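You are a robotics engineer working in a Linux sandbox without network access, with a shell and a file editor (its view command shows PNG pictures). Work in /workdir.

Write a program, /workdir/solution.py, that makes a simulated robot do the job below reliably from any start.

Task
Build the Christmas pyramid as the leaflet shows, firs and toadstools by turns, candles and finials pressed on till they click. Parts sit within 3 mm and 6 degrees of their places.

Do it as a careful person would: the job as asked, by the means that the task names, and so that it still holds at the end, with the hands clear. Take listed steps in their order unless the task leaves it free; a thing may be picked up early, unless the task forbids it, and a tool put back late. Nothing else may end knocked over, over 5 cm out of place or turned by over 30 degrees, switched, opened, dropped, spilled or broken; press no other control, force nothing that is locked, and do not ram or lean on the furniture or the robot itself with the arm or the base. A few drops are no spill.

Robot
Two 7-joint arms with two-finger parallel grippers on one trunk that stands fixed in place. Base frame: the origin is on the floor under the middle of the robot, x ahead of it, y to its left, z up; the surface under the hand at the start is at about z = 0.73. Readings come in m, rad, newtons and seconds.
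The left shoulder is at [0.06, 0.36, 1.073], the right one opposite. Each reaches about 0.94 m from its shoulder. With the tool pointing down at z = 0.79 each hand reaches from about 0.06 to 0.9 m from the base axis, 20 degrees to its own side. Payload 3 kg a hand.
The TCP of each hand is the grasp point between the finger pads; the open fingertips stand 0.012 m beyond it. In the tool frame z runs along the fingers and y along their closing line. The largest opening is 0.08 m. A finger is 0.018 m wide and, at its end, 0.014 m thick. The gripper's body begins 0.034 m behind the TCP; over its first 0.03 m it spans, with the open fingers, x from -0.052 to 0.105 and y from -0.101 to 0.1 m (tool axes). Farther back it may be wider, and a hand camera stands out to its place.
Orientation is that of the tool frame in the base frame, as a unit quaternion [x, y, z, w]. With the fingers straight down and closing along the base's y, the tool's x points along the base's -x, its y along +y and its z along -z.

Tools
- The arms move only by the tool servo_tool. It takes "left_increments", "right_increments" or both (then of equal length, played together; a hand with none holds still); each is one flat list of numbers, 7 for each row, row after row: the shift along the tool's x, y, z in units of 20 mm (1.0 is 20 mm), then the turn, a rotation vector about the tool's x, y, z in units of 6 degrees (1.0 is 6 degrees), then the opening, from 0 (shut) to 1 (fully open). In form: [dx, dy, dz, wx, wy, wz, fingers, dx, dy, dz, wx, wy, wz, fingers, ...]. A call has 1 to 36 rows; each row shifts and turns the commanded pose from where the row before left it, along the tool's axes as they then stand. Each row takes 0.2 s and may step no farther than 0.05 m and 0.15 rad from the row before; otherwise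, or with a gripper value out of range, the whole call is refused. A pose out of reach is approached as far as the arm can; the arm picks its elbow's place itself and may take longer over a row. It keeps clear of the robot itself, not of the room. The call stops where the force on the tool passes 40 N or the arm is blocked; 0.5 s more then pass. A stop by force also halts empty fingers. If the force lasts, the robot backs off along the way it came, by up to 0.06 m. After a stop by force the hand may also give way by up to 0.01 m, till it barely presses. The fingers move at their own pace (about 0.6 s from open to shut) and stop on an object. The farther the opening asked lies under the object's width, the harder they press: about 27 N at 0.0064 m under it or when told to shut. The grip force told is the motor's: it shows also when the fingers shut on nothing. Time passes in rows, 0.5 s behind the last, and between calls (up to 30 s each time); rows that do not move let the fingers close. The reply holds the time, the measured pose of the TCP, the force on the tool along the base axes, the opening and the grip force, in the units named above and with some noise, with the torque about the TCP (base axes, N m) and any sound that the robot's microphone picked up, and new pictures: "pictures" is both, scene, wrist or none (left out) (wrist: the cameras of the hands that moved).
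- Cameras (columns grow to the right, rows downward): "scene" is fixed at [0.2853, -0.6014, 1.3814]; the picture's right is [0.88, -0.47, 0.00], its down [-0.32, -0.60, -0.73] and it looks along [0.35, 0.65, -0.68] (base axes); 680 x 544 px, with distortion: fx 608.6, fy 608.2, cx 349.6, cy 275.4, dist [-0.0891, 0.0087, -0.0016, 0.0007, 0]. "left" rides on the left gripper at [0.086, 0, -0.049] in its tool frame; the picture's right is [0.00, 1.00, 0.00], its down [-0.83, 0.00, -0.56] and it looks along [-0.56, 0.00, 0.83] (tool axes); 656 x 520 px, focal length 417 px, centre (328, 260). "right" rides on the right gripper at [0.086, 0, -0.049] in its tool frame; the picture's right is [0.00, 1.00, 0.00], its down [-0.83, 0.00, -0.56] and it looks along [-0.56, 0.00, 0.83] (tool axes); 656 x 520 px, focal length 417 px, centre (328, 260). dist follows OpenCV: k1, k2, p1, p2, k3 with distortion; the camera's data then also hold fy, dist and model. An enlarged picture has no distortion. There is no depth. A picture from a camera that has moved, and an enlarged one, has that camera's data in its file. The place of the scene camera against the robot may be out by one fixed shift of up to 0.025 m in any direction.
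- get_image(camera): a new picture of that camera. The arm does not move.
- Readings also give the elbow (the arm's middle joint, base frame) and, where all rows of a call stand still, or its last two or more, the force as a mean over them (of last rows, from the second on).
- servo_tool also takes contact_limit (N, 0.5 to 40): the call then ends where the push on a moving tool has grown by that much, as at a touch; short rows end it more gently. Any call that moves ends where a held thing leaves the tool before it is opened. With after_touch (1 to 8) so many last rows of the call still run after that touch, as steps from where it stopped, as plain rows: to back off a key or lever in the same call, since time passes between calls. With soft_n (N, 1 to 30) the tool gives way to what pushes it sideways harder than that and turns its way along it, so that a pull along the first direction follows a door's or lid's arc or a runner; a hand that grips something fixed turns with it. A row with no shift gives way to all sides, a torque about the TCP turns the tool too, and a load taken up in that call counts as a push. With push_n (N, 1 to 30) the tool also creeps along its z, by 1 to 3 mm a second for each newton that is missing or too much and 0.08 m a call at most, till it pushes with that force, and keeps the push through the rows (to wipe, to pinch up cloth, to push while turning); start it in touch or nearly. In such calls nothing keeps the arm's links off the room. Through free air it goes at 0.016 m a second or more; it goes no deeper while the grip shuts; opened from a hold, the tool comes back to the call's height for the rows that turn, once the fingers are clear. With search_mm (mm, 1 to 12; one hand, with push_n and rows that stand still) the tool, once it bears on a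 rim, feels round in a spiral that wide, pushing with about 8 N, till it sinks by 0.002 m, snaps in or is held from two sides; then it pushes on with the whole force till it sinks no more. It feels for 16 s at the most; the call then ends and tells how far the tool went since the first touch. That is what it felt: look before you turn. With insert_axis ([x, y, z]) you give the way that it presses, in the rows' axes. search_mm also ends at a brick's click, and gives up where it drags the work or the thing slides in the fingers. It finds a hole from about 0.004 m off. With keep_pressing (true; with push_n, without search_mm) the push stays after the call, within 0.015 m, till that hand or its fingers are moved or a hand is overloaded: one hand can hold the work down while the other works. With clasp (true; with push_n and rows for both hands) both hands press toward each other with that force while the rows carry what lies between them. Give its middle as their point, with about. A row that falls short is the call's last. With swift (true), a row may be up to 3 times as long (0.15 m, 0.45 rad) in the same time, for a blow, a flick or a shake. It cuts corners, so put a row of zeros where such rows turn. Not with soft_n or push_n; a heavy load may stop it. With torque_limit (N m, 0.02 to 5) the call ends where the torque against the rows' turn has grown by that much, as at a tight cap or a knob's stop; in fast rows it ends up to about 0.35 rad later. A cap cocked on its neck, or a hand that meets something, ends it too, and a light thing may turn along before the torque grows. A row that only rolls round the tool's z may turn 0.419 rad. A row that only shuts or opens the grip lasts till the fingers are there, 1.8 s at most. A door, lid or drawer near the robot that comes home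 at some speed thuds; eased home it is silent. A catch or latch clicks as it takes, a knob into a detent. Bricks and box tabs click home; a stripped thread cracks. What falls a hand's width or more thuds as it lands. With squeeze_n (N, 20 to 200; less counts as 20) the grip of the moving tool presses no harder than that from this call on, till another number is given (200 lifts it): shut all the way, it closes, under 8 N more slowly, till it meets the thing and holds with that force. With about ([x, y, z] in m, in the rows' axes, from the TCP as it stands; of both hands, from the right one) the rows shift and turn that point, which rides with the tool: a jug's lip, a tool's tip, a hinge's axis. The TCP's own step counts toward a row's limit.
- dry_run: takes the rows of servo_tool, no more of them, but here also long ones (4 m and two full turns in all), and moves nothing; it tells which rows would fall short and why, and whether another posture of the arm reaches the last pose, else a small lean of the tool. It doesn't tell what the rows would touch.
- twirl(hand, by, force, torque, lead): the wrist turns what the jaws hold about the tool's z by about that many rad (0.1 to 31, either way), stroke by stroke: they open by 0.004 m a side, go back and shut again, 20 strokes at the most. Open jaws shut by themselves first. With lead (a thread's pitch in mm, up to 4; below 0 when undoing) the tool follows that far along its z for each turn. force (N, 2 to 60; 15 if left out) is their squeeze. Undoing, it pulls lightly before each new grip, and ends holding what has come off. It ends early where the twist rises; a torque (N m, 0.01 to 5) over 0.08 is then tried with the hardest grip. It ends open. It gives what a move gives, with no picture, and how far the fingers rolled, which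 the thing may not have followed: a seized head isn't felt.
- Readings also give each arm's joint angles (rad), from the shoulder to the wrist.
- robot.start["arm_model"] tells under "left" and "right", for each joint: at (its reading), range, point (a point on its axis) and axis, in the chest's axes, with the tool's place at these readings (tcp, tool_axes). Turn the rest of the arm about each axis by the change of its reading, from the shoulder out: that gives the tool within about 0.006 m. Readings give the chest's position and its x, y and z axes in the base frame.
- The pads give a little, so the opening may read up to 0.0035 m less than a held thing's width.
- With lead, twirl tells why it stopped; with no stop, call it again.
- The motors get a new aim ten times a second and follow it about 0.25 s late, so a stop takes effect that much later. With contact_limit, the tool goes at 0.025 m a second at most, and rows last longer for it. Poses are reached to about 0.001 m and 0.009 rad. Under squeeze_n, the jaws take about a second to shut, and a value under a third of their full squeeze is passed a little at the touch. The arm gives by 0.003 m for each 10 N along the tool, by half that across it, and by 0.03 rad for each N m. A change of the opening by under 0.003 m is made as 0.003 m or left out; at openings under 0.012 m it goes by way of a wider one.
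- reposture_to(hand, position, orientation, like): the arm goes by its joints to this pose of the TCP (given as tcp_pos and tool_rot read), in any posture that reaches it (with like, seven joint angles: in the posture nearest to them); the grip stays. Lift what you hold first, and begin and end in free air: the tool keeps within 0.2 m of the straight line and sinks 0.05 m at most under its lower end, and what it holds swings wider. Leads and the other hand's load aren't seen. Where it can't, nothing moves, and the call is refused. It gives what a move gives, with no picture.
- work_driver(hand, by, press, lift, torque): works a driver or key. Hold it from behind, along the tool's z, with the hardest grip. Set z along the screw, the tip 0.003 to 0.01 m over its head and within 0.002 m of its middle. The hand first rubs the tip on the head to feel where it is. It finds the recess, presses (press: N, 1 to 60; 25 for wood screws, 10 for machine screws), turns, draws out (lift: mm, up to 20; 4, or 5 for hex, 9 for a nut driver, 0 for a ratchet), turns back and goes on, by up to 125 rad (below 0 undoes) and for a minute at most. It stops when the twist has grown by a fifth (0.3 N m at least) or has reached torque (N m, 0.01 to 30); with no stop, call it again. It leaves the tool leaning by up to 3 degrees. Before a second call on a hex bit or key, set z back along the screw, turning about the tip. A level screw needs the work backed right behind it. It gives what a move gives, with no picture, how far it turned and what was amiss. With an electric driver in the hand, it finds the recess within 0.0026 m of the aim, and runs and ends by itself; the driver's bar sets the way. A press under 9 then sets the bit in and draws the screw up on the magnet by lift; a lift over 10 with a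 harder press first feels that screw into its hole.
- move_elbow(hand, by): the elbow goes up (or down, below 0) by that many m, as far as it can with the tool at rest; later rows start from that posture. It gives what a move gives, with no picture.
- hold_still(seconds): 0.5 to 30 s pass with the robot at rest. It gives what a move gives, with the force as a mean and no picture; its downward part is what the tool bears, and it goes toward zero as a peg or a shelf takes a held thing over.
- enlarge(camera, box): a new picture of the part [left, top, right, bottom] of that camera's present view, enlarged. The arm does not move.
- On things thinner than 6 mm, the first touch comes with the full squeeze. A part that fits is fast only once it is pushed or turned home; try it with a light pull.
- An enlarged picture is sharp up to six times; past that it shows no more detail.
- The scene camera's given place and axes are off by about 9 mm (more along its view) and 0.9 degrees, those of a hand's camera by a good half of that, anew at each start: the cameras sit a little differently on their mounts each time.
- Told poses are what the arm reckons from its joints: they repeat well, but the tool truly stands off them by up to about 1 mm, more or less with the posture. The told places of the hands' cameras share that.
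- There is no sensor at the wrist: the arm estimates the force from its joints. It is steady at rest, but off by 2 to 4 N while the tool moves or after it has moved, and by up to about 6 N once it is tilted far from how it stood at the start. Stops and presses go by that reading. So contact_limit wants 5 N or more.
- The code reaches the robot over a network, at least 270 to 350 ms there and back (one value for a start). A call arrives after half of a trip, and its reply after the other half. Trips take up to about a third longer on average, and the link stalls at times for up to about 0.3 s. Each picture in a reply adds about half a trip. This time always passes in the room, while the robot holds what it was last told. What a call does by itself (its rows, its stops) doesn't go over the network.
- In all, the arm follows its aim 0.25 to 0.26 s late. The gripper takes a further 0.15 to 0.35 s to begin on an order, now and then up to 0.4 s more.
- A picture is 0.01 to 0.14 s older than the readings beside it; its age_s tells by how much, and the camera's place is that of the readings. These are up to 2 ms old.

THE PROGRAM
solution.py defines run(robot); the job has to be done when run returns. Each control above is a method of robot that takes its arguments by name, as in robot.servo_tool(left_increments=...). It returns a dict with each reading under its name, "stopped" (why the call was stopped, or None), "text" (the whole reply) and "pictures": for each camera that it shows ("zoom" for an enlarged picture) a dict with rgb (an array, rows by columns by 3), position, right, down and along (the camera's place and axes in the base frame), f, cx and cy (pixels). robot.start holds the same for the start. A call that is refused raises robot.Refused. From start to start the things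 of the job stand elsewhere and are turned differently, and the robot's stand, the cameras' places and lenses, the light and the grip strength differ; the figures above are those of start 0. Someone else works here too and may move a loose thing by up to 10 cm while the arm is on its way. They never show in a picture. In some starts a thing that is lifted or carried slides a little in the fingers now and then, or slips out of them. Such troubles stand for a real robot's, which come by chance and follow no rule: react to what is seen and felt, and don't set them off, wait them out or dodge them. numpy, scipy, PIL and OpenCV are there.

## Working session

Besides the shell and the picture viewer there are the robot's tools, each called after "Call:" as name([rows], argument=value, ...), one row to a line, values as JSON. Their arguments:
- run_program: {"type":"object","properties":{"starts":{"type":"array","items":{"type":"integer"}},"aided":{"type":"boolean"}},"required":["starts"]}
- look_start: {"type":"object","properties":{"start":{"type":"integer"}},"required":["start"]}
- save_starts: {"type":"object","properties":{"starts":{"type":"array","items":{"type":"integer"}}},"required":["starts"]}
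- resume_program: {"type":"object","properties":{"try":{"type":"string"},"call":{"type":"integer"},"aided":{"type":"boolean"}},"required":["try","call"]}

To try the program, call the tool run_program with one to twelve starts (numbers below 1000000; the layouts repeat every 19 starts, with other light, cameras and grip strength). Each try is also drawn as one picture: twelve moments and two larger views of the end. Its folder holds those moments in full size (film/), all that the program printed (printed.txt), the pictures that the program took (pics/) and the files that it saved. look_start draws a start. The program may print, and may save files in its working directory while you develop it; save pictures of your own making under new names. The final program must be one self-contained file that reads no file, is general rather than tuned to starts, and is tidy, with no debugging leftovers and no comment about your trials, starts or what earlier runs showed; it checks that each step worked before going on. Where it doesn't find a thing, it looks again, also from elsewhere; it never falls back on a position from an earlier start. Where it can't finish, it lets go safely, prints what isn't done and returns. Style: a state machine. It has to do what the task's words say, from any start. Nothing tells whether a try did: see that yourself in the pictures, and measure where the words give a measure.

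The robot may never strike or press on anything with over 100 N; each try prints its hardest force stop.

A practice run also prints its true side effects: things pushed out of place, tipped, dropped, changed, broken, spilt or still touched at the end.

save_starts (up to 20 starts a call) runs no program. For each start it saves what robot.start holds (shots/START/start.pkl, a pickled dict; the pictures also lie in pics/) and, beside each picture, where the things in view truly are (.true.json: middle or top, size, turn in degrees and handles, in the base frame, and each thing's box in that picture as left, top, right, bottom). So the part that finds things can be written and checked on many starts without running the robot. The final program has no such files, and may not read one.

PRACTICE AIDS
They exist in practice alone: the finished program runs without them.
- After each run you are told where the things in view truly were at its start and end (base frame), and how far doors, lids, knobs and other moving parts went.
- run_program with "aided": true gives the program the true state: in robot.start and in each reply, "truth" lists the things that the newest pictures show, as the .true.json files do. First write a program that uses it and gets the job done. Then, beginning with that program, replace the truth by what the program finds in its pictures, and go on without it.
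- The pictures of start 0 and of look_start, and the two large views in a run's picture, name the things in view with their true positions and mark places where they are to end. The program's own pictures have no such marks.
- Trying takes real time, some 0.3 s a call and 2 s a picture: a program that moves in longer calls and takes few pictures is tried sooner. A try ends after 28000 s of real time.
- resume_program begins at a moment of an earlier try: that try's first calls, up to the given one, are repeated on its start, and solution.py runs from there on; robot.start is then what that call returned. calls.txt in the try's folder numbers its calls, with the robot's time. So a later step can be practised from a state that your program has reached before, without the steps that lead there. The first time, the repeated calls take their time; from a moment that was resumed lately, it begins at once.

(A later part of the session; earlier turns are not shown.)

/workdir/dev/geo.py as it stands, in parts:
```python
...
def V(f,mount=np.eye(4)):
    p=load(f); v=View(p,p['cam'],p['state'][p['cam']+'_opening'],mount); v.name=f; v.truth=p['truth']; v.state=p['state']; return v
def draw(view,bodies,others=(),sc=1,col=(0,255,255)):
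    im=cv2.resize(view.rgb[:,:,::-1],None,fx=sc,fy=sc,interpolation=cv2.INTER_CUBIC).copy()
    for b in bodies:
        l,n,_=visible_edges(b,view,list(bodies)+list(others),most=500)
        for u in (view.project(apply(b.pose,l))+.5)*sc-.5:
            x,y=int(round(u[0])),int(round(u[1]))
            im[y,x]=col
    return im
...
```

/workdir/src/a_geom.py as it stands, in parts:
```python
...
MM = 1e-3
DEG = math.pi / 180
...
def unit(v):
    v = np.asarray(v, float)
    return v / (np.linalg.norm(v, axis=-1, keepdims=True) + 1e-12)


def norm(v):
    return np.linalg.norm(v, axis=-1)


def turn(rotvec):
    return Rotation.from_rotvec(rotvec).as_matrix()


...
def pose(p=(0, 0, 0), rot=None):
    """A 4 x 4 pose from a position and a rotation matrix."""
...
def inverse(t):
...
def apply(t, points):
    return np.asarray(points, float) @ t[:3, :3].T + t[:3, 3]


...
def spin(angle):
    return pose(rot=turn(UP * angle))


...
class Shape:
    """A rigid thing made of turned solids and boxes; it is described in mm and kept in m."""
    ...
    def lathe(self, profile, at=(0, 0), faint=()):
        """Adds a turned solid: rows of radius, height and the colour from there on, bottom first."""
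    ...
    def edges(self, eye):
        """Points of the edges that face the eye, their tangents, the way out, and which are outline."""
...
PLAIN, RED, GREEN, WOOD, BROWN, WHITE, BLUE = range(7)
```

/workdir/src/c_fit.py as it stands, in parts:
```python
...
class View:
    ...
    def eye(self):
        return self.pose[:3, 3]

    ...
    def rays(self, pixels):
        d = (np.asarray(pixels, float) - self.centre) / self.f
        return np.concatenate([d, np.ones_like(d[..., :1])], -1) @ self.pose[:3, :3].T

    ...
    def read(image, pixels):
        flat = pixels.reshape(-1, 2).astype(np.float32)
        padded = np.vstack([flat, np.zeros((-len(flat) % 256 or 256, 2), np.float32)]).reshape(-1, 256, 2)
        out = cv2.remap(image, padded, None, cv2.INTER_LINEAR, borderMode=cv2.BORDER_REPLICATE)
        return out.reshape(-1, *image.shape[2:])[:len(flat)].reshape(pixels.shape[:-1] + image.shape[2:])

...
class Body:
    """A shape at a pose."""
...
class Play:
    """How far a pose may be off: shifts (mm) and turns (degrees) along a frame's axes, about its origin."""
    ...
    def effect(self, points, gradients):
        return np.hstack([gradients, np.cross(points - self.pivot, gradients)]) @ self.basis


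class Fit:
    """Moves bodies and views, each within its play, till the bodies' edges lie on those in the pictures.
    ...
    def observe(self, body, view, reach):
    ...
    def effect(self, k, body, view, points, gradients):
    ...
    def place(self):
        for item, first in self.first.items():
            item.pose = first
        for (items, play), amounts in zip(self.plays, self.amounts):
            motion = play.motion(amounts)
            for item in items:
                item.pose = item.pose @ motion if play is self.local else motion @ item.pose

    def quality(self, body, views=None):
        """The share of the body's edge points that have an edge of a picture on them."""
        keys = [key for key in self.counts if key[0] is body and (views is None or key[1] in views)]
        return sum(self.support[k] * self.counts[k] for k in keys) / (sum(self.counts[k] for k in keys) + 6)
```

```bash
cd /workdir; cat src/c_fit.py; cat dev/geo.py dev/t4.py dev/rect.py dev/base.py dev/kin0.py
```

```text
# ------------------------------------------------------------------ seeing

LENS = pose((0.086, 0.0, -0.0491), unit([[0, 1, 0], [-0.82696, 0, -0.56228], [-0.56228, 0, 0.82696]]).T)
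FOCAL, MIDDLE = 416.9, np.array([328.0, 260.0])
OPPONENT = np.array([[1, 1, 1], [3, -3, 0], [1.5, 1.5, -3]], np.float32) / 3


class View:
    """A picture of a hand's camera. mount is how the camera really sits against its told place."""

    def __init__(self, picture, hand, opening, mount=np.eye(4)):
        self.hand, self.opening = hand, opening
        self.rgb = np.asarray(picture["rgb"])
        axes = np.column_stack([picture["right"], picture["down"], picture["along"]])
        self.told = pose(picture["position"], Rotation.from_matrix(axes).as_matrix())
        self.tool = self.told @ inverse(LENS)
        self.pose = self.told @ mount
        self.f = picture["f"]
        self.centre = np.array([picture["cx"], picture["cy"]]) - 0.5
        self.size = np.array(self.rgb.shape[1::-1])
        self.image = cv2.GaussianBlur(self.rgb.astype(np.float32) @ OPPONENT.T, (0, 0), 0.8)
        self.maps = {}

    @property
    def eye(self):
        return self.pose[:3, 3]

    def project(self, points):
        d = (points - self.eye) @ self.pose[:3, :3]
        return self.f * d[..., :2] / np.maximum(d[..., 2:], 1e-3) + self.centre

    def inside(self, pixels, border=3):
        return np.all((pixels > border) & (pixels < self.size - 1 - border), axis=-1)

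    def rays(self, pixels):
        d = (np.asarray(pixels, float) - self.centre) / self.f
        return np.concatenate([d, np.ones_like(d[..., :1])], -1) @ self.pose[:3, :3].T

    def on_level(self, pixels, z):
        d = self.rays(pixels)
        return self.eye + d * (z - self.eye[2]) / np.minimum(d[..., 2:], -1e-3)

    @staticmethod
    def read(image, pixels):
        flat = pixels.reshape(-1, 2).astype(np.float32)
        padded = np.vstack([flat, np.zeros((-len(flat) % 256 or 256, 2), np.float32)]).reshape(-1, 256, 2)
        out = cv2.remap(image, padded, None, cv2.INTER_LINEAR, borderMode=cv2.BORDER_REPLICATE)
        return out.reshape(-1, *image.shape[2:])[:len(flat)].reshape(pixels.shape[:-1] + image.shape[2:])

    def grain(self, blur):
        """Direction and strength of the edges at every pixel, as a doubled angle."""
        if blur not in self.maps:
            level = cv2.blur(self.image[..., 0], (5, 5))[..., None] + 20
            gx = cv2.Sobel(self.image, cv2.CV_32F, 1, 0, scale=1 / 8) / level
            gy = cv2.Sobel(self.image, cv2.CV_32F, 0, 1, scale=1 / 8) / level
            xx, yy, xy = (gx * gx).sum(2), (gy * gy).sum(2), (gx * gy).sum(2)
            doubled = np.dstack([xx - yy, 2 * xy]) / (xx + yy + 0.035 ** 2)[..., None]
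            self.maps[blur] = cv2.GaussianBlur(doubled, (0, 0), blur)
        return self.maps[blur]

    def profiles(self, pixels, normals, reach):
        """Along each normal: the places of the edges and how much each is worth."""
        steps = np.arange(-reach - 2, reach + 3, dtype=float)
        line = pixels[:, None] + normals[:, None] * steps[:, None]
        side = normals[:, None, ::-1] * (1, -1)
        values = sum(self.read(self.image, line + side * k) for k in (-1.5, 0, 1.5)) / 3
        slope = norm(values[:, 2:] - values[:, :-2]) / 2
        left, mid, right = slope[:, :-2], slope[:, 1:-1], slope[:, 2:]
        strength = mid / (values[:, 2:-2, 0] + 20)
        worth = ((mid > left) & (mid >= right)) * strength ** 2 / (strength ** 2 + 0.025 ** 2)
        worth *= 0.5 + 0.5 * np.minimum(1, strength / 0.12)
        return steps[2:-2] + np.clip((right - left) / np.maximum(4 * mid - 2 * left - 2 * right, 1e-6), -1, 1), worth


class Body:
    """A shape at a pose."""

    def __init__(self, shape, at):
        self.shape, self.pose = shape, np.array(at, float)

    def hides(self, points, eye):
        back = inverse(self.pose)
        points, eye = apply(back, points), apply(back, eye)
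        middle, radius = self.shape.ball
        d = eye - points
        share = np.clip(np.sum((middle - points) * d, 1) / np.sum(d * d, 1), 0, 1)
        near = norm(points + d * share[:, None] - middle) < radius
        hidden = np.zeros(len(points), bool)
        if near.any():
            hidden[near] = self.shape.hides(points[near], eye)
        return hidden


def unhidden(points, eye, bodies):
    seen = np.ones(len(points), bool)
    for body in bodies:
        if seen.any():
            seen[seen] = ~body.hides(points[seen], eye)
    return seen


def visible_edges(body, view, others, most=400):
    """The body's edge points that the view shows: in its own frame, with their normals in the picture."""
    local, tangents, outs, rims = body.shape.edges(apply(inverse(body.pose), view.eye))
    points = apply(body.pose, local)
    pixels = view.project(points)
    keep = np.flatnonzero(view.inside(pixels))
    keep = keep[::max(1, len(keep) // (2 * most))]
    lifted = points[keep] + outs[keep] @ body.pose[:3, :3].T * 0.15 * MM
    keep = keep[unhidden(lifted, view.eye, [body] + [b for b in others if b is not body])]
    along = view.project(points[keep] + tangents[keep] @ body.pose[:3, :3].T * 0.1 * MM) - pixels[keep]
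    length = np.cumsum(norm(along) / 0.1 * 0.8)
    if len(keep):
        pick = np.diff(np.r_[-1, length // max(2.5, length[-1] / most)]) > 0
        keep, along = keep[pick], along[pick]
    return local[keep], unit(along[:, ::-1] * (1, -1)), rims[keep]


def edge_scores(body, views, poses, others=(), blur=1.5):
    """How well the pictures' edges agree with each of the poses, which lie near the body's."""
    total, count = np.zeros(len(poses)), 0
    for view in views:
        local, n, _ = visible_edges(body, view, others, most=150)
        if len(local):
            pixels = view.project(local @ np.swapaxes(poses[:, :3, :3], 1, 2) + poses[:, None, :3, 3])
            doubled = np.column_stack([n[:, 0] ** 2 - n[:, 1] ** 2, 2 * n[:, 0] * n[:, 1]])
            total += np.sum(np.sum(view.read(view.grain(blur), pixels) * doubled, 2) * view.inside(pixels, 0), 1)
            count += len(local)
    return total / max(count, 1)


class Play:
    """How far a pose may be off: shifts (mm) and turns (degrees) along a frame's axes, about its origin."""

    def __init__(self, frame, shifts, turns):
        self.pivot = frame[:3, 3].copy()
        self.basis = np.zeros((6, 6))
        self.basis[:3, :3] = frame[:3, :3] * np.multiply(shifts, MM)
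        self.basis[3:, 3:] = frame[:3, :3] * np.multiply(turns, DEG)

    def motion(self, amounts):
        twist = self.basis @ amounts
        rot = turn(twist[3:])
        return pose(self.pivot - rot @ self.pivot + twist[:3], rot)

    def effect(self, points, gradients):
        return np.hstack([gradients, np.cross(points - self.pivot, gradients)]) @ self.basis


class Fit:
    """Moves bodies and views, each within its play, till the bodies' edges lie on those in the pictures.

    plays pairs a list of bodies or views that move as one with their Play. A play of views with
    local set acts in each camera's own frame: that is the camera's seat on its mount.
    """

    def __init__(self, pairs, plays, others=(), reach=4 * MM, local=None):
        self.pairs, self.plays, self.local = pairs, plays, local
        self.amounts = np.zeros((len(plays), 6))
        self.first = {item: item.pose for items, _ in plays for item in items}
        self.others = list(dict.fromkeys(list(others) + [body for body, _ in pairs]))
        self.support, self.counts = {}, {}
        for share in (1, 0.35, 0):
            self.descend([self.observe(body, view, reach * share) for body, view in pairs])

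    def observe(self, body, view, reach):
        local, normals, _ = visible_edges(body, view, self.others)
        points = apply(body.pose, local)
        self.counts[body, view], self.support[body, view] = len(local), 0.0
        if len(local) < 4:
            return None
        pixels = view.project(points)
        width = int(np.clip(reach * view.f / np.median(norm(points - view.eye)), 4, 40))
        return (body, view, local, normals, pixels, width) + view.profiles(pixels, normals, width)

    def descend(self, found):
        for share in (1, 0.7, 0.5, 0.35, 0.25, 0.18):
            matrix, vector = np.eye(self.amounts.size), -self.amounts.ravel()
            for body, view, local, normals, first, width, places, worth in filter(None, found):
                points = apply(body.pose, local)
                pixels = view.project(points)
                miss = places - np.sum((pixels - first) * normals, 1)[:, None]
                spread = max(0.9, width * share / 2)
                odds = worth * np.exp(-0.5 * (miss / spread) ** 2)
                mass = odds.sum(1)
                weight = mass / (mass + 0.15)
                self.support[body, view] = float(np.mean(np.max((np.abs(miss) < 1.3) * worth, 1) > 0.15))
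                depth = (points - view.eye) @ view.pose[:3, 2]
                lean = -np.sum(normals * (pixels - view.centre), 1)
                gradients = np.column_stack([normals * view.f, lean]) / depth[:, None] @ view.pose[:3, :3].T
                rows = np.hstack([self.effect(k, body, view, points, gradients) for k in range(len(self.plays))])
                weight *= min(1.0, 60 / len(local)) / (0.3 + 0.2 * spread) ** 2
                matrix += rows.T @ (rows * weight[:, None])
                vector += rows.T @ (weight * np.sum(odds * miss, 1) / (mass + 1e-9))
            self.covariance = np.linalg.inv(matrix)
            self.amounts += (self.covariance @ vector).reshape(-1, 6)
            self.place()

    def effect(self, k, body, view, points, gradients):
        items, play = self.plays[k]
        if body in items:
            return play.effect(points, gradients)
        if view not in items:
            return np.zeros((len(points), 6))
        if play is self.local:
            return -play.effect(apply(inverse(view.pose), points), gradients @ view.pose[:3, :3])
        return -play.effect(points, gradients)

    def place(self):
        for item, first in self.first.items():
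            item.pose = first
        for (items, play), amounts in zip(self.plays, self.amounts):
            motion = play.motion(amounts)
            for item in items:
                item.pose = item.pose @ motion if play is self.local else motion @ item.pose

    def quality(self, body, views=None):
        """The share of the body's edge points that have an edge of a picture on them."""
        keys = [key for key in self.counts if key[0] is body and (views is None or key[1] in views)]
        return sum(self.support[k] * self.counts[k] for k in keys) / (sum(self.counts[k] for k in keys) + 6)
import pickle,sys
exec(open('/workdir/src/a_geom.py').read()); exec(open('/workdir/src/c_fit.py').read())
np.set_printoptions(precision=3,suppress=True,linewidth=150)
def load(f): return pickle.load(open(f,'rb'))
def V(f,mount=np.eye(4)):
    p=load(f); v=View(p,p['cam'],p['state'][p['cam']+'_opening'],mount); v.name=f; v.truth=p['truth']; v.state=p['state']; return v
def draw(view,bodies,others=(),sc=1,col=(0,255,255)):
    im=cv2.resize(view.rgb[:,:,::-1],None,fx=sc,fy=sc,interpolation=cv2.INTER_CUBIC).copy()
    for b in bodies:
        l,n,_=visible_edges(b,view,list(bodies)+list(others),most=500)
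        for u in (view.project(apply(b.pose,l))+.5)*sc-.5:
            x,y=int(round(u[0])),int(round(u[1]))
            im[y,x]=col
    return im
def foot_shape(P):
    s=Shape().lathe([(0,0),(96,0,BROWN),(96,P['h1']),(P['r2'],P['top']),(0,P['top'])],faint=(1,))
    t=P['top']
    s.lathe([(P['br'],t),(P['br'],44),(P['bc'],44),(P['bi'],44-P['bd']),(P['bi'],24),(0,24)],faint=(4,))
    for k in(-1,1): s.lathe([(P['sr'],t),(P['sr'],P['sh']),(P['sc'],P['sh']),(P['si'],P['sh']-P['sd']),(P['si'],t),(0,t)],(k*P['sx'],0),faint=(4,))
    for a in(-1,1):
        for b in(-1,1):
            s.lathe([(P['pr']-1,t),(P['pr'],P['ph']),(P['cr'],P['ph']),(P['cr'],P['ch']),(P['cc'],P['ch']),(P['ci'],P['ch']-P['cd']),(P['ci'],P['ph']),(0,P['ph'])],(a*P['cx'],b*P['cy']),faint=(2,6))
    return s
P0=dict(h1=13,r2=94,top=19,br=8,bc=5.3,bi=3.6,bd=2,sr=11.5,sh=30,sc=7,si=5.6,sd=1.4,sx=75,pr=16.5,ph=21,cr=11,ch=33,cc=8.8,ci=7.5,cd=1.4,cx=55.5,cy=55.5)
exec(open('/workdir/dev/geo.py').read())
import time
D='runs/005_start12/'
M=pose(np.array([1.648,0.403,-7.667])*MM,turn(np.array([1.85,-3.254,1.961])*MM))
vs=[V(D+f'Lz{k}.pkl',M) for k in range(5)]; ex=[V(D+n+'.pkl',M) for n in('Ld4','Ld0','foot_side2')]
b=Body(foot_shape(P0),pose((0.723,0.121,0.73))@spin(-87*DEG))
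t=time.time()
loc=Play(np.eye(4),3,0.4)
f=Fit([(b,v) for v in vs],[([b],Play(b.pose,(2,2,0.3),(0.01,0.01,2))),(vs+ex,loc)]+[([v],Play(v.tool,0.4,0.05)) for v in vs],local=loc)
print(time.time()-t,f.amounts,b.pose[:3,3],yaw_of(b.pose)/DEG,f.support.values())
cv2.imwrite('view/a.png',np.vstack([np.hstack([draw(v,[b]) for v in (vs[0],vs[2],vs[4])]),np.hstack([draw(v,[b]) for v in ex])]))
import sys; sys.path.insert(0,'dev')
from ba0 import *
def cam(p,x):
    return p['position']+C(p)@x[:3]*1e-3, C(p)@Rot.from_rotvec(x[3:6]*1e-3).as_matrix()
def rect(p,x,base,rr,z0,z1,s):
    c,Cm=cam(p,x); base=np.array(base); u=np.cross([0,0,1],base-c); u/=np.linalg.norm(u)
    r,z=np.meshgrid(np.arange(-rr,rr,1/s),np.arange(z1,z0,-1/s))
    X=base+r[...,None]*u*1e-3+z[...,None]*np.array([0,0,1e-3]); d=(X-c)@Cm
    im=cv2.remap(p['rgb'][:,:,::-1],(p['f']*d[...,0]/d[...,2]+p['cx']-.5).astype('f'),(p['f']*d[...,1]/d[...,2]+p['cy']-.5).astype('f'),cv2.INTER_CUBIC)
    im=(255*(im/255.)**0.75).astype('u1')
    for k in range(int(z0),int(z1)+1):
        y=int(round((z1-k)*s))
        cv2.line(im,(0,y),(14 if k%5==0 else 5,y),(0,255,255))
        if k%10==0: cv2.putText(im,str(k),(16,y+4),0,0.4,(0,255,255)); cv2.line(im,(int(rr*s)-4,y),(int(rr*s)+4,y),(255,255,0))
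    return im
if __name__=='__main__':
    D='runs/005_start12/'
    xl=np.array([1.648,0.403,-7.667,1.85,-3.254,1.961])
    ims=[rect(load(D+'fir1.pkl'),xl,[0.670,0.385,0.74],18,-3,60,12),rect(load(D+'toad0.pkl'),xl,[0.72,0.293,0.74],18,-3,60,12),rect(load(D+'tt_side_low.pkl'),xl,[0.82,0.405,0.74],54,-3,60,12)[:,500:],rect(load(D+'tt_side_top.pkl'),xl,[0.82,0.405,0.74],12,120,183,12)]
    cv2.imwrite('view/a.png',np.hstack(ims))
import cv2, numpy as np, pickle
from scipy.spatial.transform import Rotation as Rot
def unit(v):
    v=np.asarray(v,float); return v/np.linalg.norm(v)
def toolR(az,tilt,up=True):
    """az: heading of the fingers (deg); tilt from vertical; up: camera on the far/upper side"""
    a,t=np.radians([az,tilt]); h=np.array([np.cos(a),np.sin(a),0]); Z=np.array([0,0,1.])
    z=np.sin(t)*h-np.cos(t)*Z; x=np.cos(t)*h+np.sin(t)*Z
    if not up: x=-x
    return np.column_stack([x,np.cross(z,x),z])
class Dev:
    def __init__(s,robot):
        s.r=robot; s.st=dict(robot.start); s.n=0; s.g={h:min(1,s.st[h+'_opening']/0.08) for h in('left','right')}; s.log=[]
    def upd(s,r):
        s.st.update(r); return r
    def pose(s,h): return np.array(s.st[h+'_tcp_pos']),Rot.from_quat(s.st[h+'_tool_rot']).as_matrix()
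    def rows(s,h,p,R,v=0.04,w=0.12,g=None,frm=None):
        p0,R0=frm or s.pose(h); p=np.array(p,float)
        if g is not None: s.g[h]=g
        rv=Rot.from_matrix(R0.T@R).as_rotvec()
        n=int(max(1,np.ceil(np.linalg.norm(p-p0)/v),np.ceil(np.linalg.norm(rv)/w)))
        out=[]
        for i in range(n):
            Ri=R0@Rot.from_rotvec(rv*i/n).as_matrix()
            out.append([*(Ri.T@(p-p0)/n/0.02),*(rv/n/np.radians(6)),s.g[h]])
        return out
    def send(s,h,rows,**k):
        for i in range(0,len(rows),36):
            r=s.upd(s.r.servo_tool(**{h+'_increments':[float(x) for row in rows[i:i+36] for x in row]},**k))
            if r['stopped']: print('STOPPED',r['stopped']); break
        return r
    def go(s,h,p,R=None,v=0.04,w=0.12,g=None,quiet=False,**k):
        if R is None: R=s.pose(h)[1]
        r=s.send(h,s.rows(h,p,R,v,w,g),**k)
        p1,R1=s.pose(h)
        if not quiet: print('go',h,np.round(p,4),'err mm',np.round((p1-p)*1e3,1),'deg %.2f'%np.degrees(Rot.from_matrix(R1.T@R).magnitude()),'q',s.st[h+'_joint angles'],'F',s.st[h+'_force'],'t',s.st['t'])
        return r
    def grip(s,h,g,**k):
        s.g[h]=g; r=s.send(h,[[0,0,0,0,0,0,g]],**k); print('grip',s.st[h+'_opening'],s.st[h+'_grasp_force']); return r
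    def shot(s,cam,name,box=None):
        r=s.r.get_image(camera=cam) if box is None else s.r.enlarge(camera=cam,box=[int(b) for b in box])
        p=dict(r['pictures'][cam if box is None else 'zoom']); p['state']={k:v for k,v in s.st.items() if k not in('pictures','text','truth','arm_model')}; p['truth']=r.get('truth'); p['cam']=cam
        pickle.dump(p,open(name+'.pkl','wb')); cv2.imwrite(name+'.png',p['rgb'][:,:,::-1]); return p
    def campose(s,h):
        p,R=s.pose(h); return p+R@[0.086,0,-0.049],R@np.array([[0,-.8265,-.563],[1,0,0],[0,-.563,.8265]])
    def zoom(s,h,name,X,half,cam=None):
        c,C=s.campose(h); d=C.T@(np.array(X)-c); u=416.9*d[:2]/d[2]+[328,260]; r=max(416.9*half/d[2],44)
        u=np.clip(u,[r*1.26,r],[656-r*1.26,520-r])
        return s.shot(h,name,[u[0]-r*1.26,u[1]-r,u[0]+r*1.26,u[1]+r])
    def look(s,h,X,dist,az,tilt,up=False):
        R=toolR(az,tilt,up); al=R@[-.563,0,.8265]; c=np.array(X)-al*dist
        return s.go(h,c-R@[0.086,0,-0.049],R)
    def truth(s,name=None,cam='scene'):
        r=s.r.get_image(camera=cam); out=[t for t in r['truth'] if name is None or name in t['name']]
        for t in out: print('   T',t['name'],t['centre'],'yaw',t['yaw'],'tilt',t['tilt'],t['foot_top_z'])
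        return out
    def path(s,h,poses,v=0.01,w=0.06,**k):
        rows=[]; f=s.pose(h)
        for p,R in poses: rows+=s.rows(h,p,R,v,w,frm=f); f=(np.array(p),R)
        r=s.send(h,rows,**k); p1,R1=s.pose(h)
        print('path err',np.round((p1-f[0])*1e3,1),'deg %.2f'%np.degrees(Rot.from_matrix(R1.T@f[1]).magnitude()),'F',s.st[h+'_force'],s.st[h+'_ft_torque']); return r
def Rz(a): return Rot.from_euler('z',a,degrees=True).as_matrix()
class Kin:
    def __init__(s,start,h):
        m=start['arm_model'][h]; ch=np.array(start['chest position'])
        s.q0=np.array(m['at']); s.lim=np.array(m['range']); s.P=np.array(m['point'])+ch; s.A=np.array([unit(a) for a in m['axis']])
        s.tcp=np.array(m['tcp'])+ch; s.R0=Rot.from_matrix(np.array(m['tool_axes']).T).as_matrix()
    def fk(s,q):
        R=np.eye(3); t=np.zeros(3); J=[]
        for i in range(7):
            J.append((R@s.P[i]+t,R@s.A[i])); Ri=Rot.from_rotvec(s.A[i]*(q[i]-s.q0[i])).as_matrix()
            t=t+R@(s.P[i]-Ri@s.P[i]); R=R@Ri
        p=R@s.tcp+t
        return p,R@s.R0,np.array([np.r_[np.cross(a,p-o),a] for o,a in J]).T
```

```bash
cd /workdir; python dev/t4.py; ls runs/005_start12 | tr '\n' ' '; cat dev/tile.py
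```

```text
0.12370634078979492 [[ 0.402  0.591 -0.181  0.065 -0.189 -0.214]
 [ 0.458  3.49   0.438  4.631 -0.513  0.858]
 [-0.516  0.539  0.09   0.025  0.207 -0.124]
 [-0.358 -0.246  0.002  0.499 -0.063 -0.406]
 [ 0.192 -0.393  0.055 -0.39   1.49   0.512]
 [-0.086  0.403  0.209 -0.131  0.19  -0.072]
 [ 0.343 -0.247 -0.555 -0.006 -1.153  0.227]] [0.724 0.12  0.73 ] -87.428777587919 dict_values([0.5375, 0.5125, 0.295, 0.47, 0.5511221945137157])
L0.pkl L0.png L1.pkl L1.png L2.pkl L2.png L3.pkl L3.png L4.pkl L4.png L5.pkl L5.png Lc0.pkl Lc0.png Lc4.pkl Lc4.png Ld0.pkl Ld0.png Ld4.pkl Ld4.png Ls0.pkl Ls0.png Ls1.pkl Ls1.png Lz0.pkl Lz0.png Lz1.pkl Lz1.png Lz2.pkl Lz2.png Lz3.pkl Lz3.png Lz4.pkl Lz4.png R0.pkl R0.png R1.pkl R1.png R2.pkl R2.png R3.pkl R3.png R4.pkl R4.png Rs0.pkl Rs0.png Rs1.pkl Rs1.png Rz0.pkl Rz0.png Rz4.pkl Rz4.png beam_side.pkl beam_side.png beam_top.pkl beam_top.png calls.txt cand.pkl cand.png film film.png fin0.pkl fin0.png fin1.pkl fin1.png fins0.pkl fins0.png fins1.pkl fins1.png fir0.pkl fir0.png fir1.pkl fir1.png foot_side.pkl foot_side.png foot_side2.pkl foot_side2.png foot_side3.pkl foot_side3.png pics pil.pkl pil.png pil_low.pkl pil_low.png pil_top.pkl pil_top.png printed.txt solution.py toad0.pkl toad0.png toad1.pkl toad1.png tt_side.pkl tt_side.png tt_side_low.pkl tt_side_low.png tt_side_top.pkl tt_side_top.png tt_top.pkl tt_top.png vane_side.pkl vane_side.png vane_side2.pkl vane_side2.png import sys,cv2,numpy as np
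# tile.py ncols scale files...
n=int(sys.argv[1]); sc=float(sys.argv[2]); ims=[]
for f in sys.argv[3:]:
    im=cv2.imread(f); im=cv2.resize(im,(int(656*sc),int(520*sc)),interpolation=cv2.INTER_AREA)
    cv2.putText(im,f.split('/')[-1][:-4],(4,16),0,0.55,(0,255,255),1); ims.append(im)
while len(ims)%n: ims.append(ims[0]*0)
cv2.imwrite('/workdir/view/a.png',np.vstack([np.hstack(ims[i:i+n]) for i in range(0,len(ims),n)]))
```

View /workdir/view/a.png

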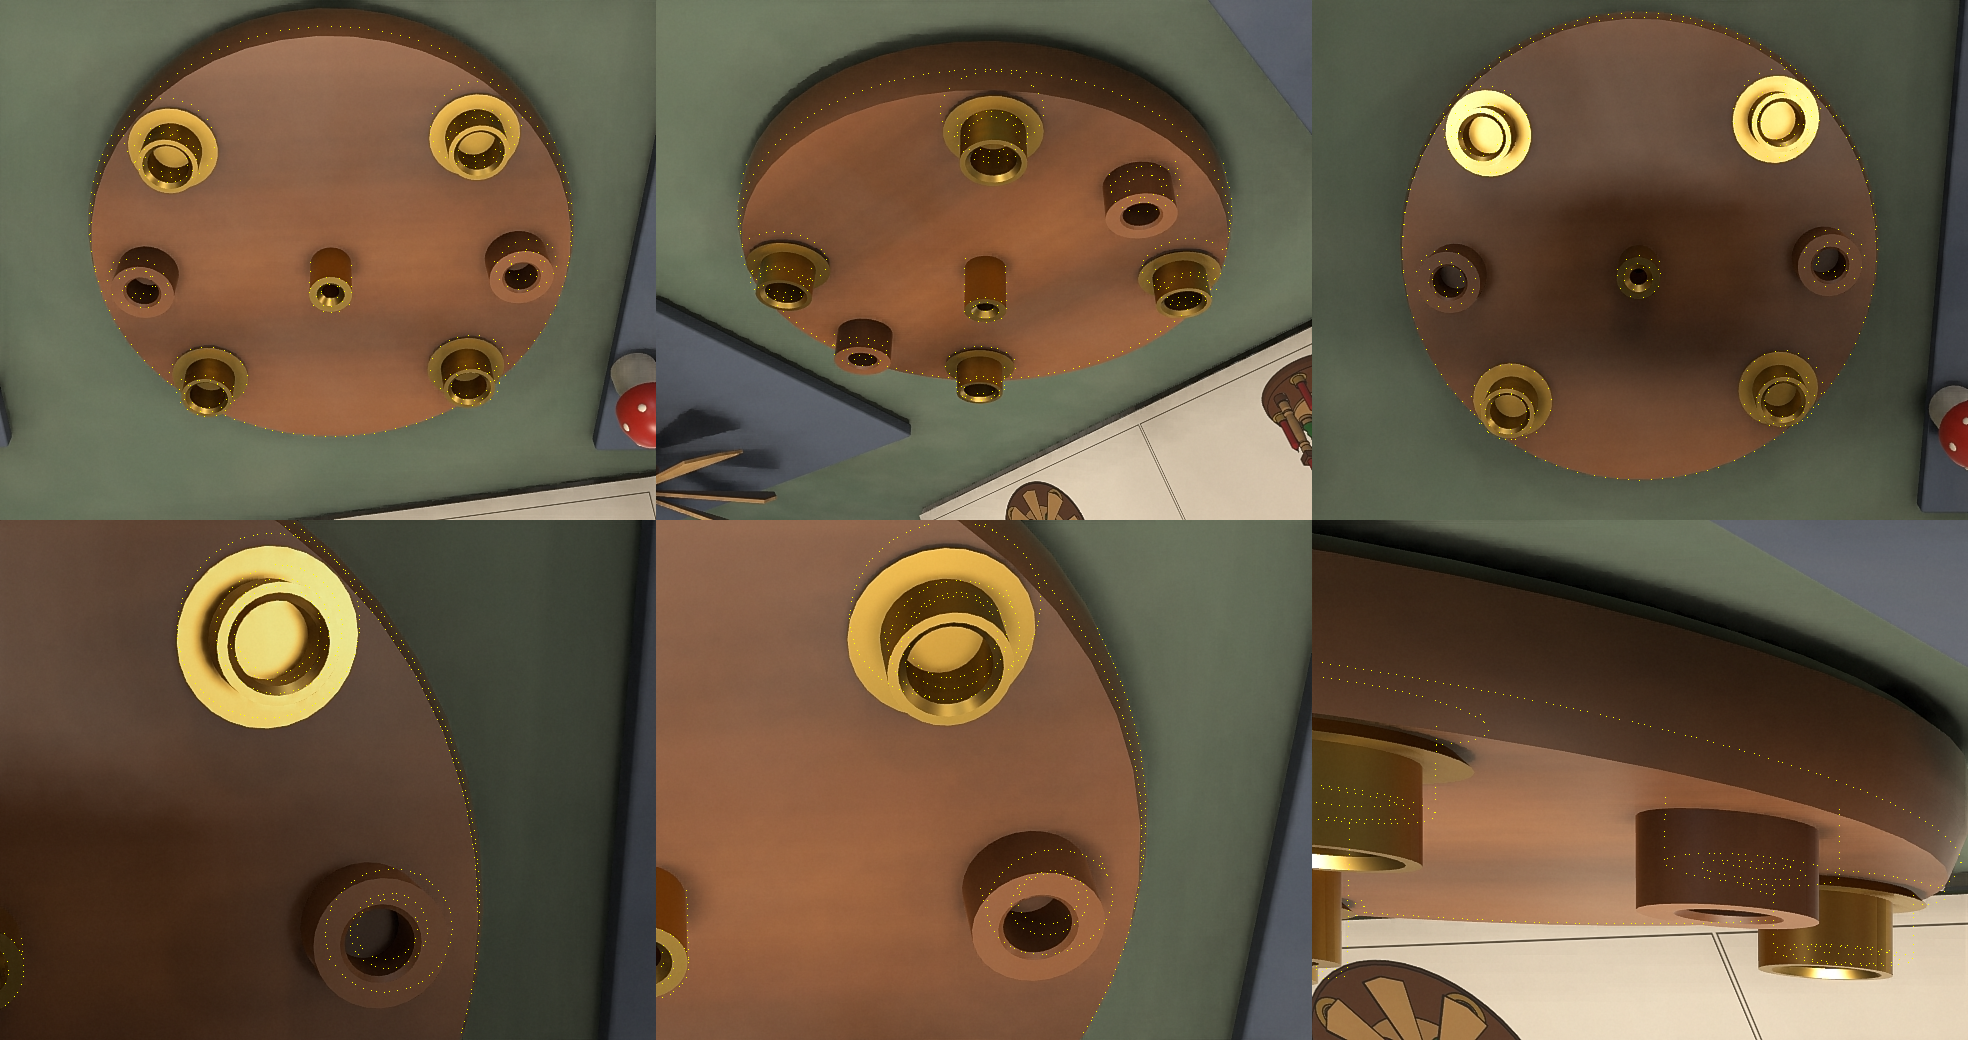

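```bash
cd /workdir; cat >> dev/geo.py <<'EOF'
def tri(*obs):
    A=np.zeros((3,3)); b=np.zeros(3)
    for v,u in obs:
        d=unit(v.rays(np.array(u,float))); Pm=np.eye(3)-np.outer(d,d); A+=Pm; b+=Pm@v.eye
    return np.linalg.solve(A,b)
ML=pose(np.array([1.648,0.403,-7.667])*MM,turn(np.array([1.85,-3.254,1.961])*MM))
D='/workdir/runs/005_start12/'
EOF
cat > dev/t5.py <<'EOF'
exec(open('/workdir/dev/geo.py').read())
a,b,s=[V(D+n+'.pkl',ML) for n in('Ld4','Ld0','foot_side2')]
z0,z2,z4=[V(D+f'Lz{k}.pkl',ML) for k in (0,2,4)]
F=inverse(pose((0.723,0.121,0.73))@spin(-87*DEG))
def sh(n,X): print(n,apply(F,X)*1e3)
sh('socket',tri((a,(368,422)),(b,(383,407))))
sh('cup',tri((a,(280,123)),(b,(292,149))))
sh('plate',tri((a,(267,117)),(b,(285,110))))
sh('bearing',tri((z0,(330,294)),(z2,(985-656,308)),(z4,(1639-1312,276))))
sh('sock L',tri((z0,(143,291)),(z2,(862-656,358)),(z4,(1448-1312,281))))
sh('sock R',tri((z0,(521,276)),(z2,(1141-656,213)),(z4,(1829-1312,262))))
sh('cup',tri((z0,(167,169)),(z2,(783-656,292)),(z4,(1485-1312,134))))
sh('cup',tri((z0,(479,153)),(z2,(993-656,162)),(z4,(1780-1312,117))))
sh('cup',tri((z0,(208,398)),(z2,(979-656,390)),(z4,(1509-1312,412))))
sh('cup',tri((z0,(469,388)),(z2,(1184-656,299)),(z4,(1784-1312,401))))
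print(a.f,b.f,s.f,s.eye)
EOF
python dev/t5.py
```

```text
socket [-69.668   0.811  39.771]
cup [-53.085 -52.929  40.589]
plate [-53.434 -52.72   25.818]
bearing [ 0.771  0.876 44.255]
sock L [72.868  0.474 37.757]
sock R [-71.063   1.088  38.042]
cup [ 53.863 -53.627  39.648]
cup [-53.375 -53.493  40.321]
cup [54.701 54.403 39.463]
cup [-52.989  56.071  38.252]
1791.8 1935.8 2146.7 [0.396 0.386 0.821]
```

```bash
cd /workdir; cat > dev/pfit.py <<'EOF'
exec(open('/workdir/dev/geo.py').read())
from scipy.spatial import cKDTree
def _ring(radius,pitch):
    count=400 if radius>0.035 else 90
    if pitch>1e-3: count=6
    a=(np.arange(count)+.5)*2*math.pi/count
    return np.column_stack([np.cos(a),np.sin(a),np.zeros(count)])
Shape.ring=staticmethod(_ring)
def pfit(fn,P,pairs,plays,free=None,local=None,others=(),reach=(2,1.2,0.8,0.5,0.4,0.3),prior=2.0):
    """fn(P)->{body:shape}"""
    P=dict(P); keys=list(free or P)
    f=Fit.__new__(Fit); f.pairs,f.plays,f.local=pairs,plays,local
    f.amounts=np.zeros((len(plays),6)); f.first={i:i.pose for items,_ in plays for i in items}
    f.others=list(dict.fromkeys(list(others)+[b for b,_ in pairs])); f.support={}; f.counts={}
    P00=np.array([P[k] for k in keys])
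    for rc in reach:
        S=fn(P)
        for b,s in S.items(): b.shape=s
        SS=[fn({**P,k:P[k]+0.02}) for k in keys]
        n=f.amounts.size+len(keys)
        A=np.eye(n); A[f.amounts.size:,f.amounts.size:]/=prior**2
        v=np.r_[-f.amounts.ravel(),-(np.array([P[k] for k in keys])-P00)/prior**2]
        for b,w in pairs:
            o=f.observe(b,w,rc*MM*1.5)
            if o is None: continue
            _,_,loc,nr,px,width,places,worth=o
            pts=apply(b.pose,loc); dist=np.median(norm(pts-w.eye)); spread=max(0.9,rc*MM*w.f/dist/2)
            odds=worth*np.exp(-.5*(places/spread)**2); mass=odds.sum(1); wt=mass/(mass+.15)/(0.3+.2*spread)**2*min(1,200/len(loc))
            f.support[b,w]=float(np.mean(np.max((np.abs(places)<1.3)*worth,1)>.15))
            depth=(pts-w.eye)@w.pose[:3,2]; lean=-np.sum(nr*(px-w.centre),1)
            g=np.column_stack([nr*w.f,lean])/depth[:,None]@w.pose[:3,:3].T
            rows=[f.effect(k,b,w,pts,g) for k in range(len(plays))]
            e=apply(inverse(b.pose),w.eye)
            for s in SS:
                if b not in s: rows.append(np.zeros((len(loc),1))); continue
                q=s[b].edges(e)[0]; d,i=cKDTree(q).query(loc); dl=(q[i]-loc)*(d<0.06e-3)[:,None]
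                rows.append(np.sum((dl@b.pose[:3,:3].T)*g,1)[:,None]/0.02)
            J=np.hstack(rows); A+=J.T@(J*wt[:,None]); v+=J.T@(wt*np.sum(odds*places,1)/(mass+1e-9))
        C=np.linalg.inv(A); x=C@v
        f.amounts+=x[:f.amounts.size].reshape(-1,6); f.place()
        for k,d in zip(keys,x[f.amounts.size:]): P[k]+=d
    for b,s in fn(P).items(): b.shape=s
    sd=np.sqrt(np.diag(C))[f.amounts.size:]
    print(' '.join(f'{k}={P[k]:.2f}({s:.2f})' for k,s in zip(keys,sd)))
    print('support',np.array(list(f.support.values())).round(2))
    return P,f
def grid(ims,n):
    while len(ims)%n: ims.append(ims[0]*0)
    cv2.imwrite('/workdir/view/a.png',np.vstack([np.hstack(ims[i:i+n]) for i in range(0,len(ims),n)]))
EOF
cat > dev/t6.py <<'EOF'
exec(open('/workdir/dev/pfit.py').read())
def foot(P):
    t=P['top']
    s=Shape().lathe([(0,0),(P['r0'],0,BROWN),(P['r1'],P['h1']),(P['r2'],t),(0,t)],faint=(1,2))
    s.lathe([(P['br'],t),(P['br'],P['bh']),(P['bc'],P['bh']),(P['bi'],P['bh']-P['bd']),(P['bi'],t),(0,t)],faint=(4,))
    for k in(-1,1): s.lathe([(P['sr'],t),(P['sr'],P['sh']),(P['sc'],P['sh']),(P['si'],P['sh']-P['sd']),(P['si'],t),(0,t)],(k*P['sx'],0),faint=(4,))
    for a in(-1,1):
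        for b in(-1,1):
            s.lathe([(P['pr']-2,t),(P['pr'],P['ph']),(P['cr'],P['ph']),(P['cr'],P['ch']),(P['cc'],P['ch']),(P['ci'],P['ch']-P['cd']),(P['ci'],P['ph']),(0,P['ph'])],(a*P['cx'],b*P['cy']),faint=(2,6))
    return s
P=dict(r0=96,r1=96,h1=16,r2=93,top=24,br=8,bh=44,bc=5.3,bi=3.6,bd=2,sr=12,sh=38,sc=6.7,si=5.6,sd=1.2,sx=72,pr=16.5,ph=26,cr=11,ch=40,cc=9,ci=7.5,cd=1.5,cx=53.74,cy=53.74)
names=['Lz0','Lz1','Lz2','Lz3','Lz4','Ld4','Ld0','Lc0','Lc4','foot_side2','foot_side3','foot_side']
vs=[V(D+n+'.pkl',ML) for n in names]
b=Body(foot(P),pose((0.723,0.121,0.73))@spin(-87*DEG))
loc=Play(np.eye(4),3,0.4)
plays=[([b],Play(b.pose,(2,2,0.3),(0.01,0.01,2))),(vs,loc)]+[([v],Play(v.tool,0.5,0.06)) for v in vs]
P,f=pfit(lambda P:{b:foot(P)},P,[(b,v) for v in vs],plays,local=loc,reach=(3,3,2,1.5,1.2,1,0.8,0.6,0.5,0.4,0.3))
print(f.amounts[:2],b.pose[:3,3])
grid([draw(vs[k],[b]) for k in (2,5,6,7,9,10)],3)
EOF
time python dev/t6.py
```

```text
r0=94.60(0.10) r1=95.34(0.12) h1=15.58(0.39) r2=92.30(0.04) top=24.54(0.13) br=7.91(0.01) bh=44.45(0.13) bc=5.21(0.01) bi=3.13(0.01) bd=2.57(0.04) sr=11.88(0.01) sh=38.41(0.13) sc=6.28(0.01) si=6.11(0.05) sd=1.41(0.65) sx=71.48(0.03) pr=15.93(0.01) ph=26.53(0.13) cr=10.41(0.01) ch=39.36(0.13) cc=9.00(2.00) ci=8.66(0.01) cd=-0.12(0.01) cx=53.66(0.02) cy=53.63(0.02)
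support [0.94 0.9  0.9  0.9  0.9  0.84 0.86 0.84 0.85 0.92 0.91 0.9 ]
[[ 0.502  0.364  0.387  0.275  0.54  -0.253]
 [ 0.121  0.133  0.643  0.269 -0.296  0.147]] [0.724 0.12  0.73 ]
real	0m8.948s
user	0m16.738s
sys	0m0.092s
```

View /workdir/view/a.png

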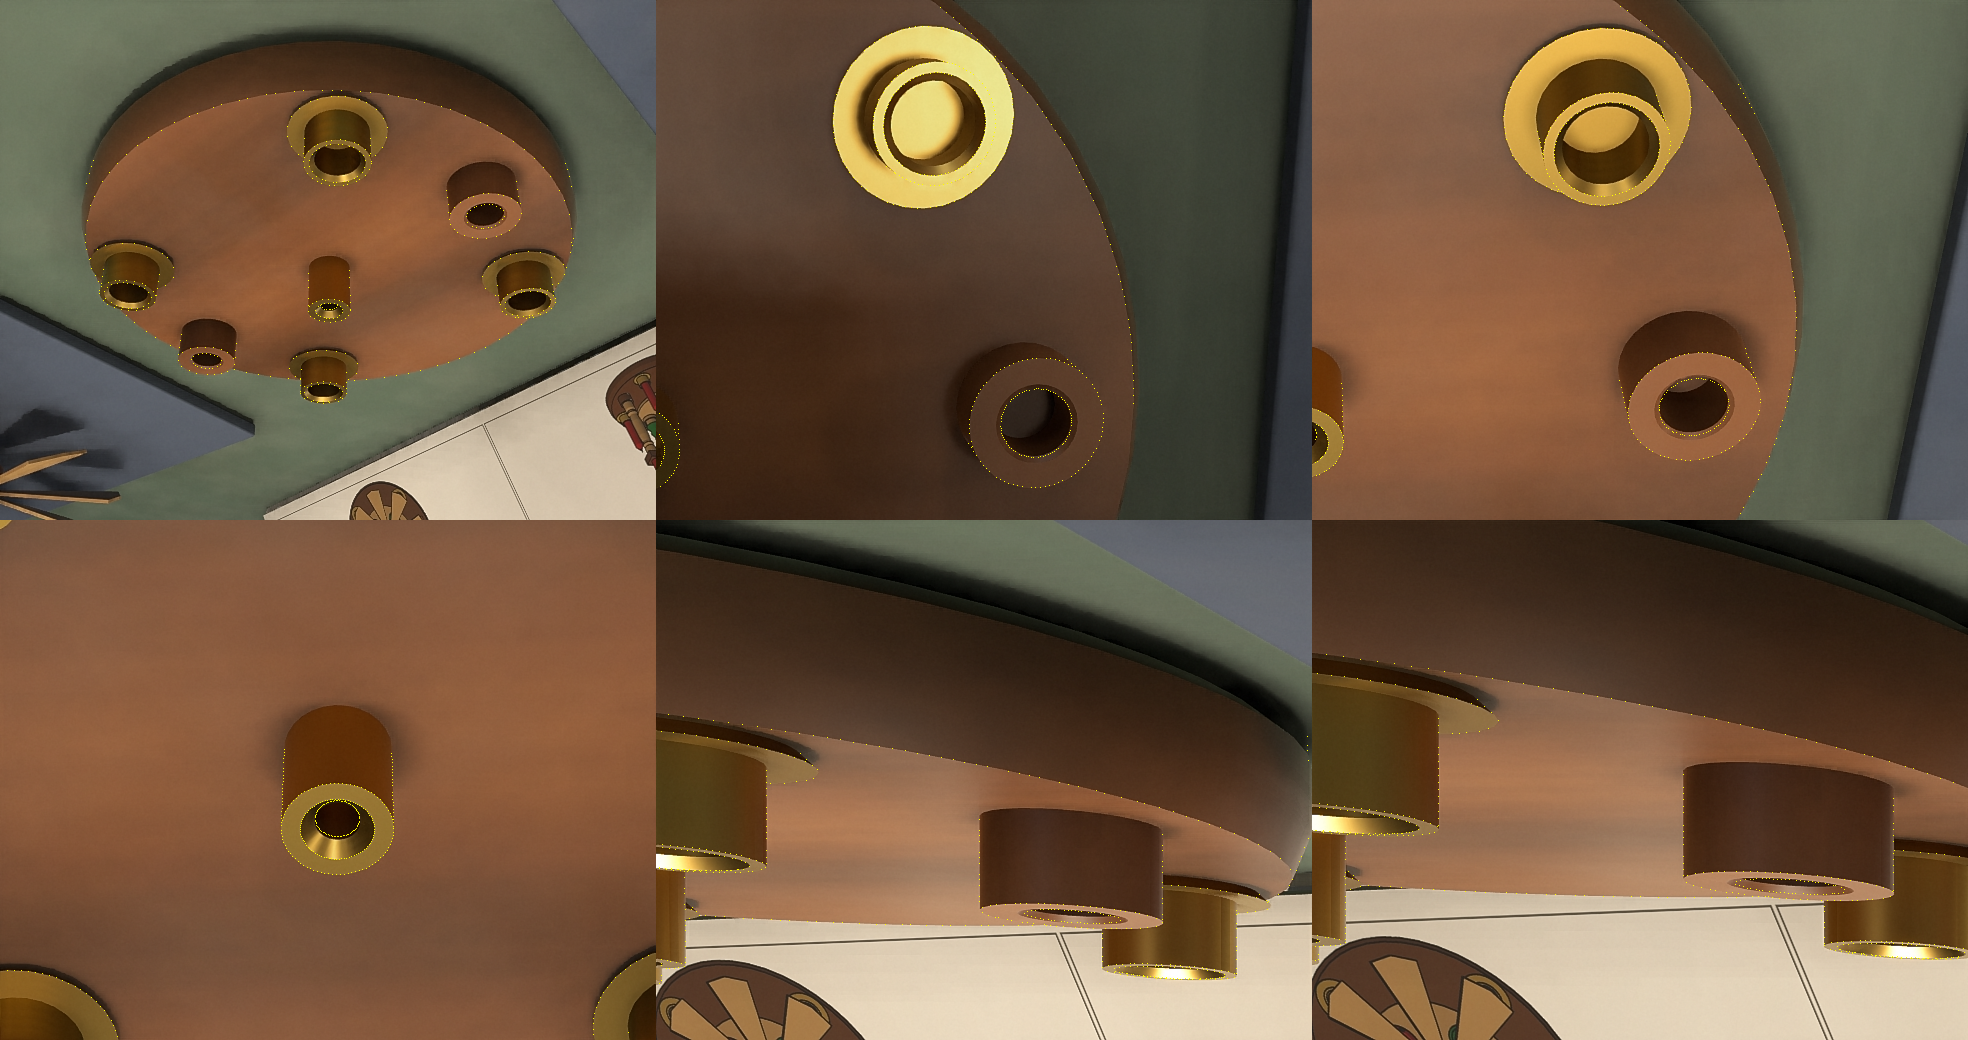

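```bash
cd /workdir; cat > dev/t7.py <<'EOF'
exec(open('/workdir/dev/pfit.py').read())
def foot(P):
    t=P['top']
    s=Shape().lathe([(0,0),(P['r0'],0,BROWN),(P['r1'],P['h1']),(P['r2'],t),(0,t)],faint=(1,2))
    s.lathe([(P['br'],t),(P['br'],P['bh']),(P['bc'],P['bh']),(3.2,41.5),(3.2,t),(0,t)])
    for k in(-1,1): s.lathe([(P['sr'],t),(P['sr'],P['sh']),(P['sc'],P['sh']),(5.3,36.8),(5.3,t),(0,t)],(k*P['sx'],0),faint=(3,))
    for a in(-1,1):
        for b in(-1,1):
            s.lathe([(P['pr']-2,t),(P['pr'],P['ph']),(P['cr'],P['ph']),(P['cr'],P['ch']),(P['cc'],P['ch']),(7.3,37),(7.3,P['ph']),(0,P['ph'])],(a*P['cx'],b*P['cx']),faint=(2,5))
    return s
P0=dict(r0=95,r1=96,h1=15,r2=92.5,top=24,br=8,bh=44,bc=5.25,sr=12,sh=38,sc=6.3,sx=72,pr=16,ph=26,cr=10.5,ch=39,cc=8.7,cx=53.74)
for run in('007_start0','007_start21'):
  for h in HANDS:
    vs=[V(f'runs/{run}/{h}z{k}.pkl') for k in range(4)]
    t=[t for t in vs[0].truth if 'foot' in t['name']][0]
    if h=='left': print(t)
    b=Body(foot(P0),pose((*t['centre'][:2],0.73))@spin(t['yaw']*DEG))
    loc=Play(np.eye(4),5,0.6)
    plays=lambda:[([b],Play(b.pose,(2,2,0.7),(0.01,0.01,2))),(vs,loc)]+[([v],Play(v.tool,0.5,0.06)) for v in vs]
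    f=Fit([(b,v) for v in vs],plays(),local=loc,reach=12*MM); print(f.amounts[:2],f.quality(b))
    P,f=pfit(lambda P:{b:foot(P)},P0,[(b,v) for v in vs],plays(),local=loc,reach=(1.2,1,0.8,0.6,0.5,0.4,0.3),free='r2 top br bc sr sh sc sx pr ph cr ch cc cx'.split())
    print(b.pose[:3,3]*1e3)
EOF
time python dev/t7.py
```

```text
{'name': 'pyramid foot', 'centre': [0.605, 0.054, 0.752], 'size': [0.192, 0.192, 0.044], 'yaw': 105.0, 'tilt': 0, 'foot_top_z': [0.73, 0.774]}
[[-0.114 -0.377  1.178 -0.042 -0.004  0.218]
 [ 0.425  2.565  0.465  4.102 -0.359 -0.365]] 0.4098258706467662
r2=92.33(0.08) top=24.13(0.09) br=7.70(0.04) bc=4.66(0.05) sr=11.62(0.03) sh=38.93(0.08) sc=5.82(0.04) sx=71.41(0.07) pr=15.73(0.03) ph=27.59(0.09) cr=10.29(0.02) ch=39.20(0.08) cc=8.67(0.03) cx=53.36(0.04)
support [0.47 0.46 0.52 0.44]
[606.685  54.973 731.26 ]
[[ 0.134 -0.515  0.368 -0.133 -0.044  0.144]
 [ 0.733  0.848  1.617  0.363  0.322  0.025]] 0.8624766645924082
r2=92.65(0.06) top=24.01(0.06) br=7.96(0.03) bc=5.06(0.04) sr=11.95(0.03) sh=38.07(0.06) sc=6.94(0.03) sx=71.78(0.05) pr=16.03(0.02) ph=26.09(0.06) cr=10.50(0.02) ch=39.05(0.05) cc=8.61(0.02) cx=53.83(0.03)
support [0.88 0.9  0.89 0.85]
[605.898  54.447 730.229]
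{'name': 'pyramid foot', 'centre': [0.778, 0.012, 0.752], 'size': [0.192, 0.192, 0.044], 'yaw': -16.0, 'tilt': 0, 'foot_top_z': [0.73, 0.774]}
[[ 0.599  0.383  0.096 -0.326 -0.012 -0.032]
 [ 0.551  1.107  0.529  2.211  0.592  0.202]] 0.4657960199004975
r2=92.85(0.06) top=23.74(0.08) br=7.90(0.04) bc=5.07(0.05) sr=11.91(0.03) sh=38.01(0.09) sc=6.90(0.31) sx=72.07(0.07) pr=15.84(0.03) ph=26.56(0.08) cr=10.35(0.02) ch=39.46(0.06) cc=8.68(0.02) cx=53.85(0.04)
support [0.46 0.52 0.58 0.9 ]
[780.577  13.156 729.843]
[[ 0.408 -0.28  -0.13   0.072  0.194  0.24 ]
 [ 0.176 -0.606 -1.132  0.004  0.518 -0.291]] 0.8898568761667703
r2=92.73(0.06) top=23.99(0.06) br=7.95(0.03) bc=5.12(0.04) sr=11.95(0.03) sh=37.47(0.06) sc=6.12(0.03) sx=71.85(0.05) pr=16.01(0.02) ph=26.04(0.06) cr=10.47(0.02) ch=39.01(0.05) cc=8.66(0.02) cx=53.89(0.03)
support [0.93 0.94 0.92 0.9 ]
[778.731  11.183 729.861]
real	0m8.216s
user	0m12.715s
sys	0m0.112s
```

```bash
cd /workdir; D=runs/005_start12; python dev/tile.py 3 1 $D/pil.png $D/pil_top.png $D/pil_low.png $D/cand.png $D/vane_side.png $D/Rz4.png $D/fin0.png $D/fins0.png $D/fins1.png
```

```text
(no output)
```

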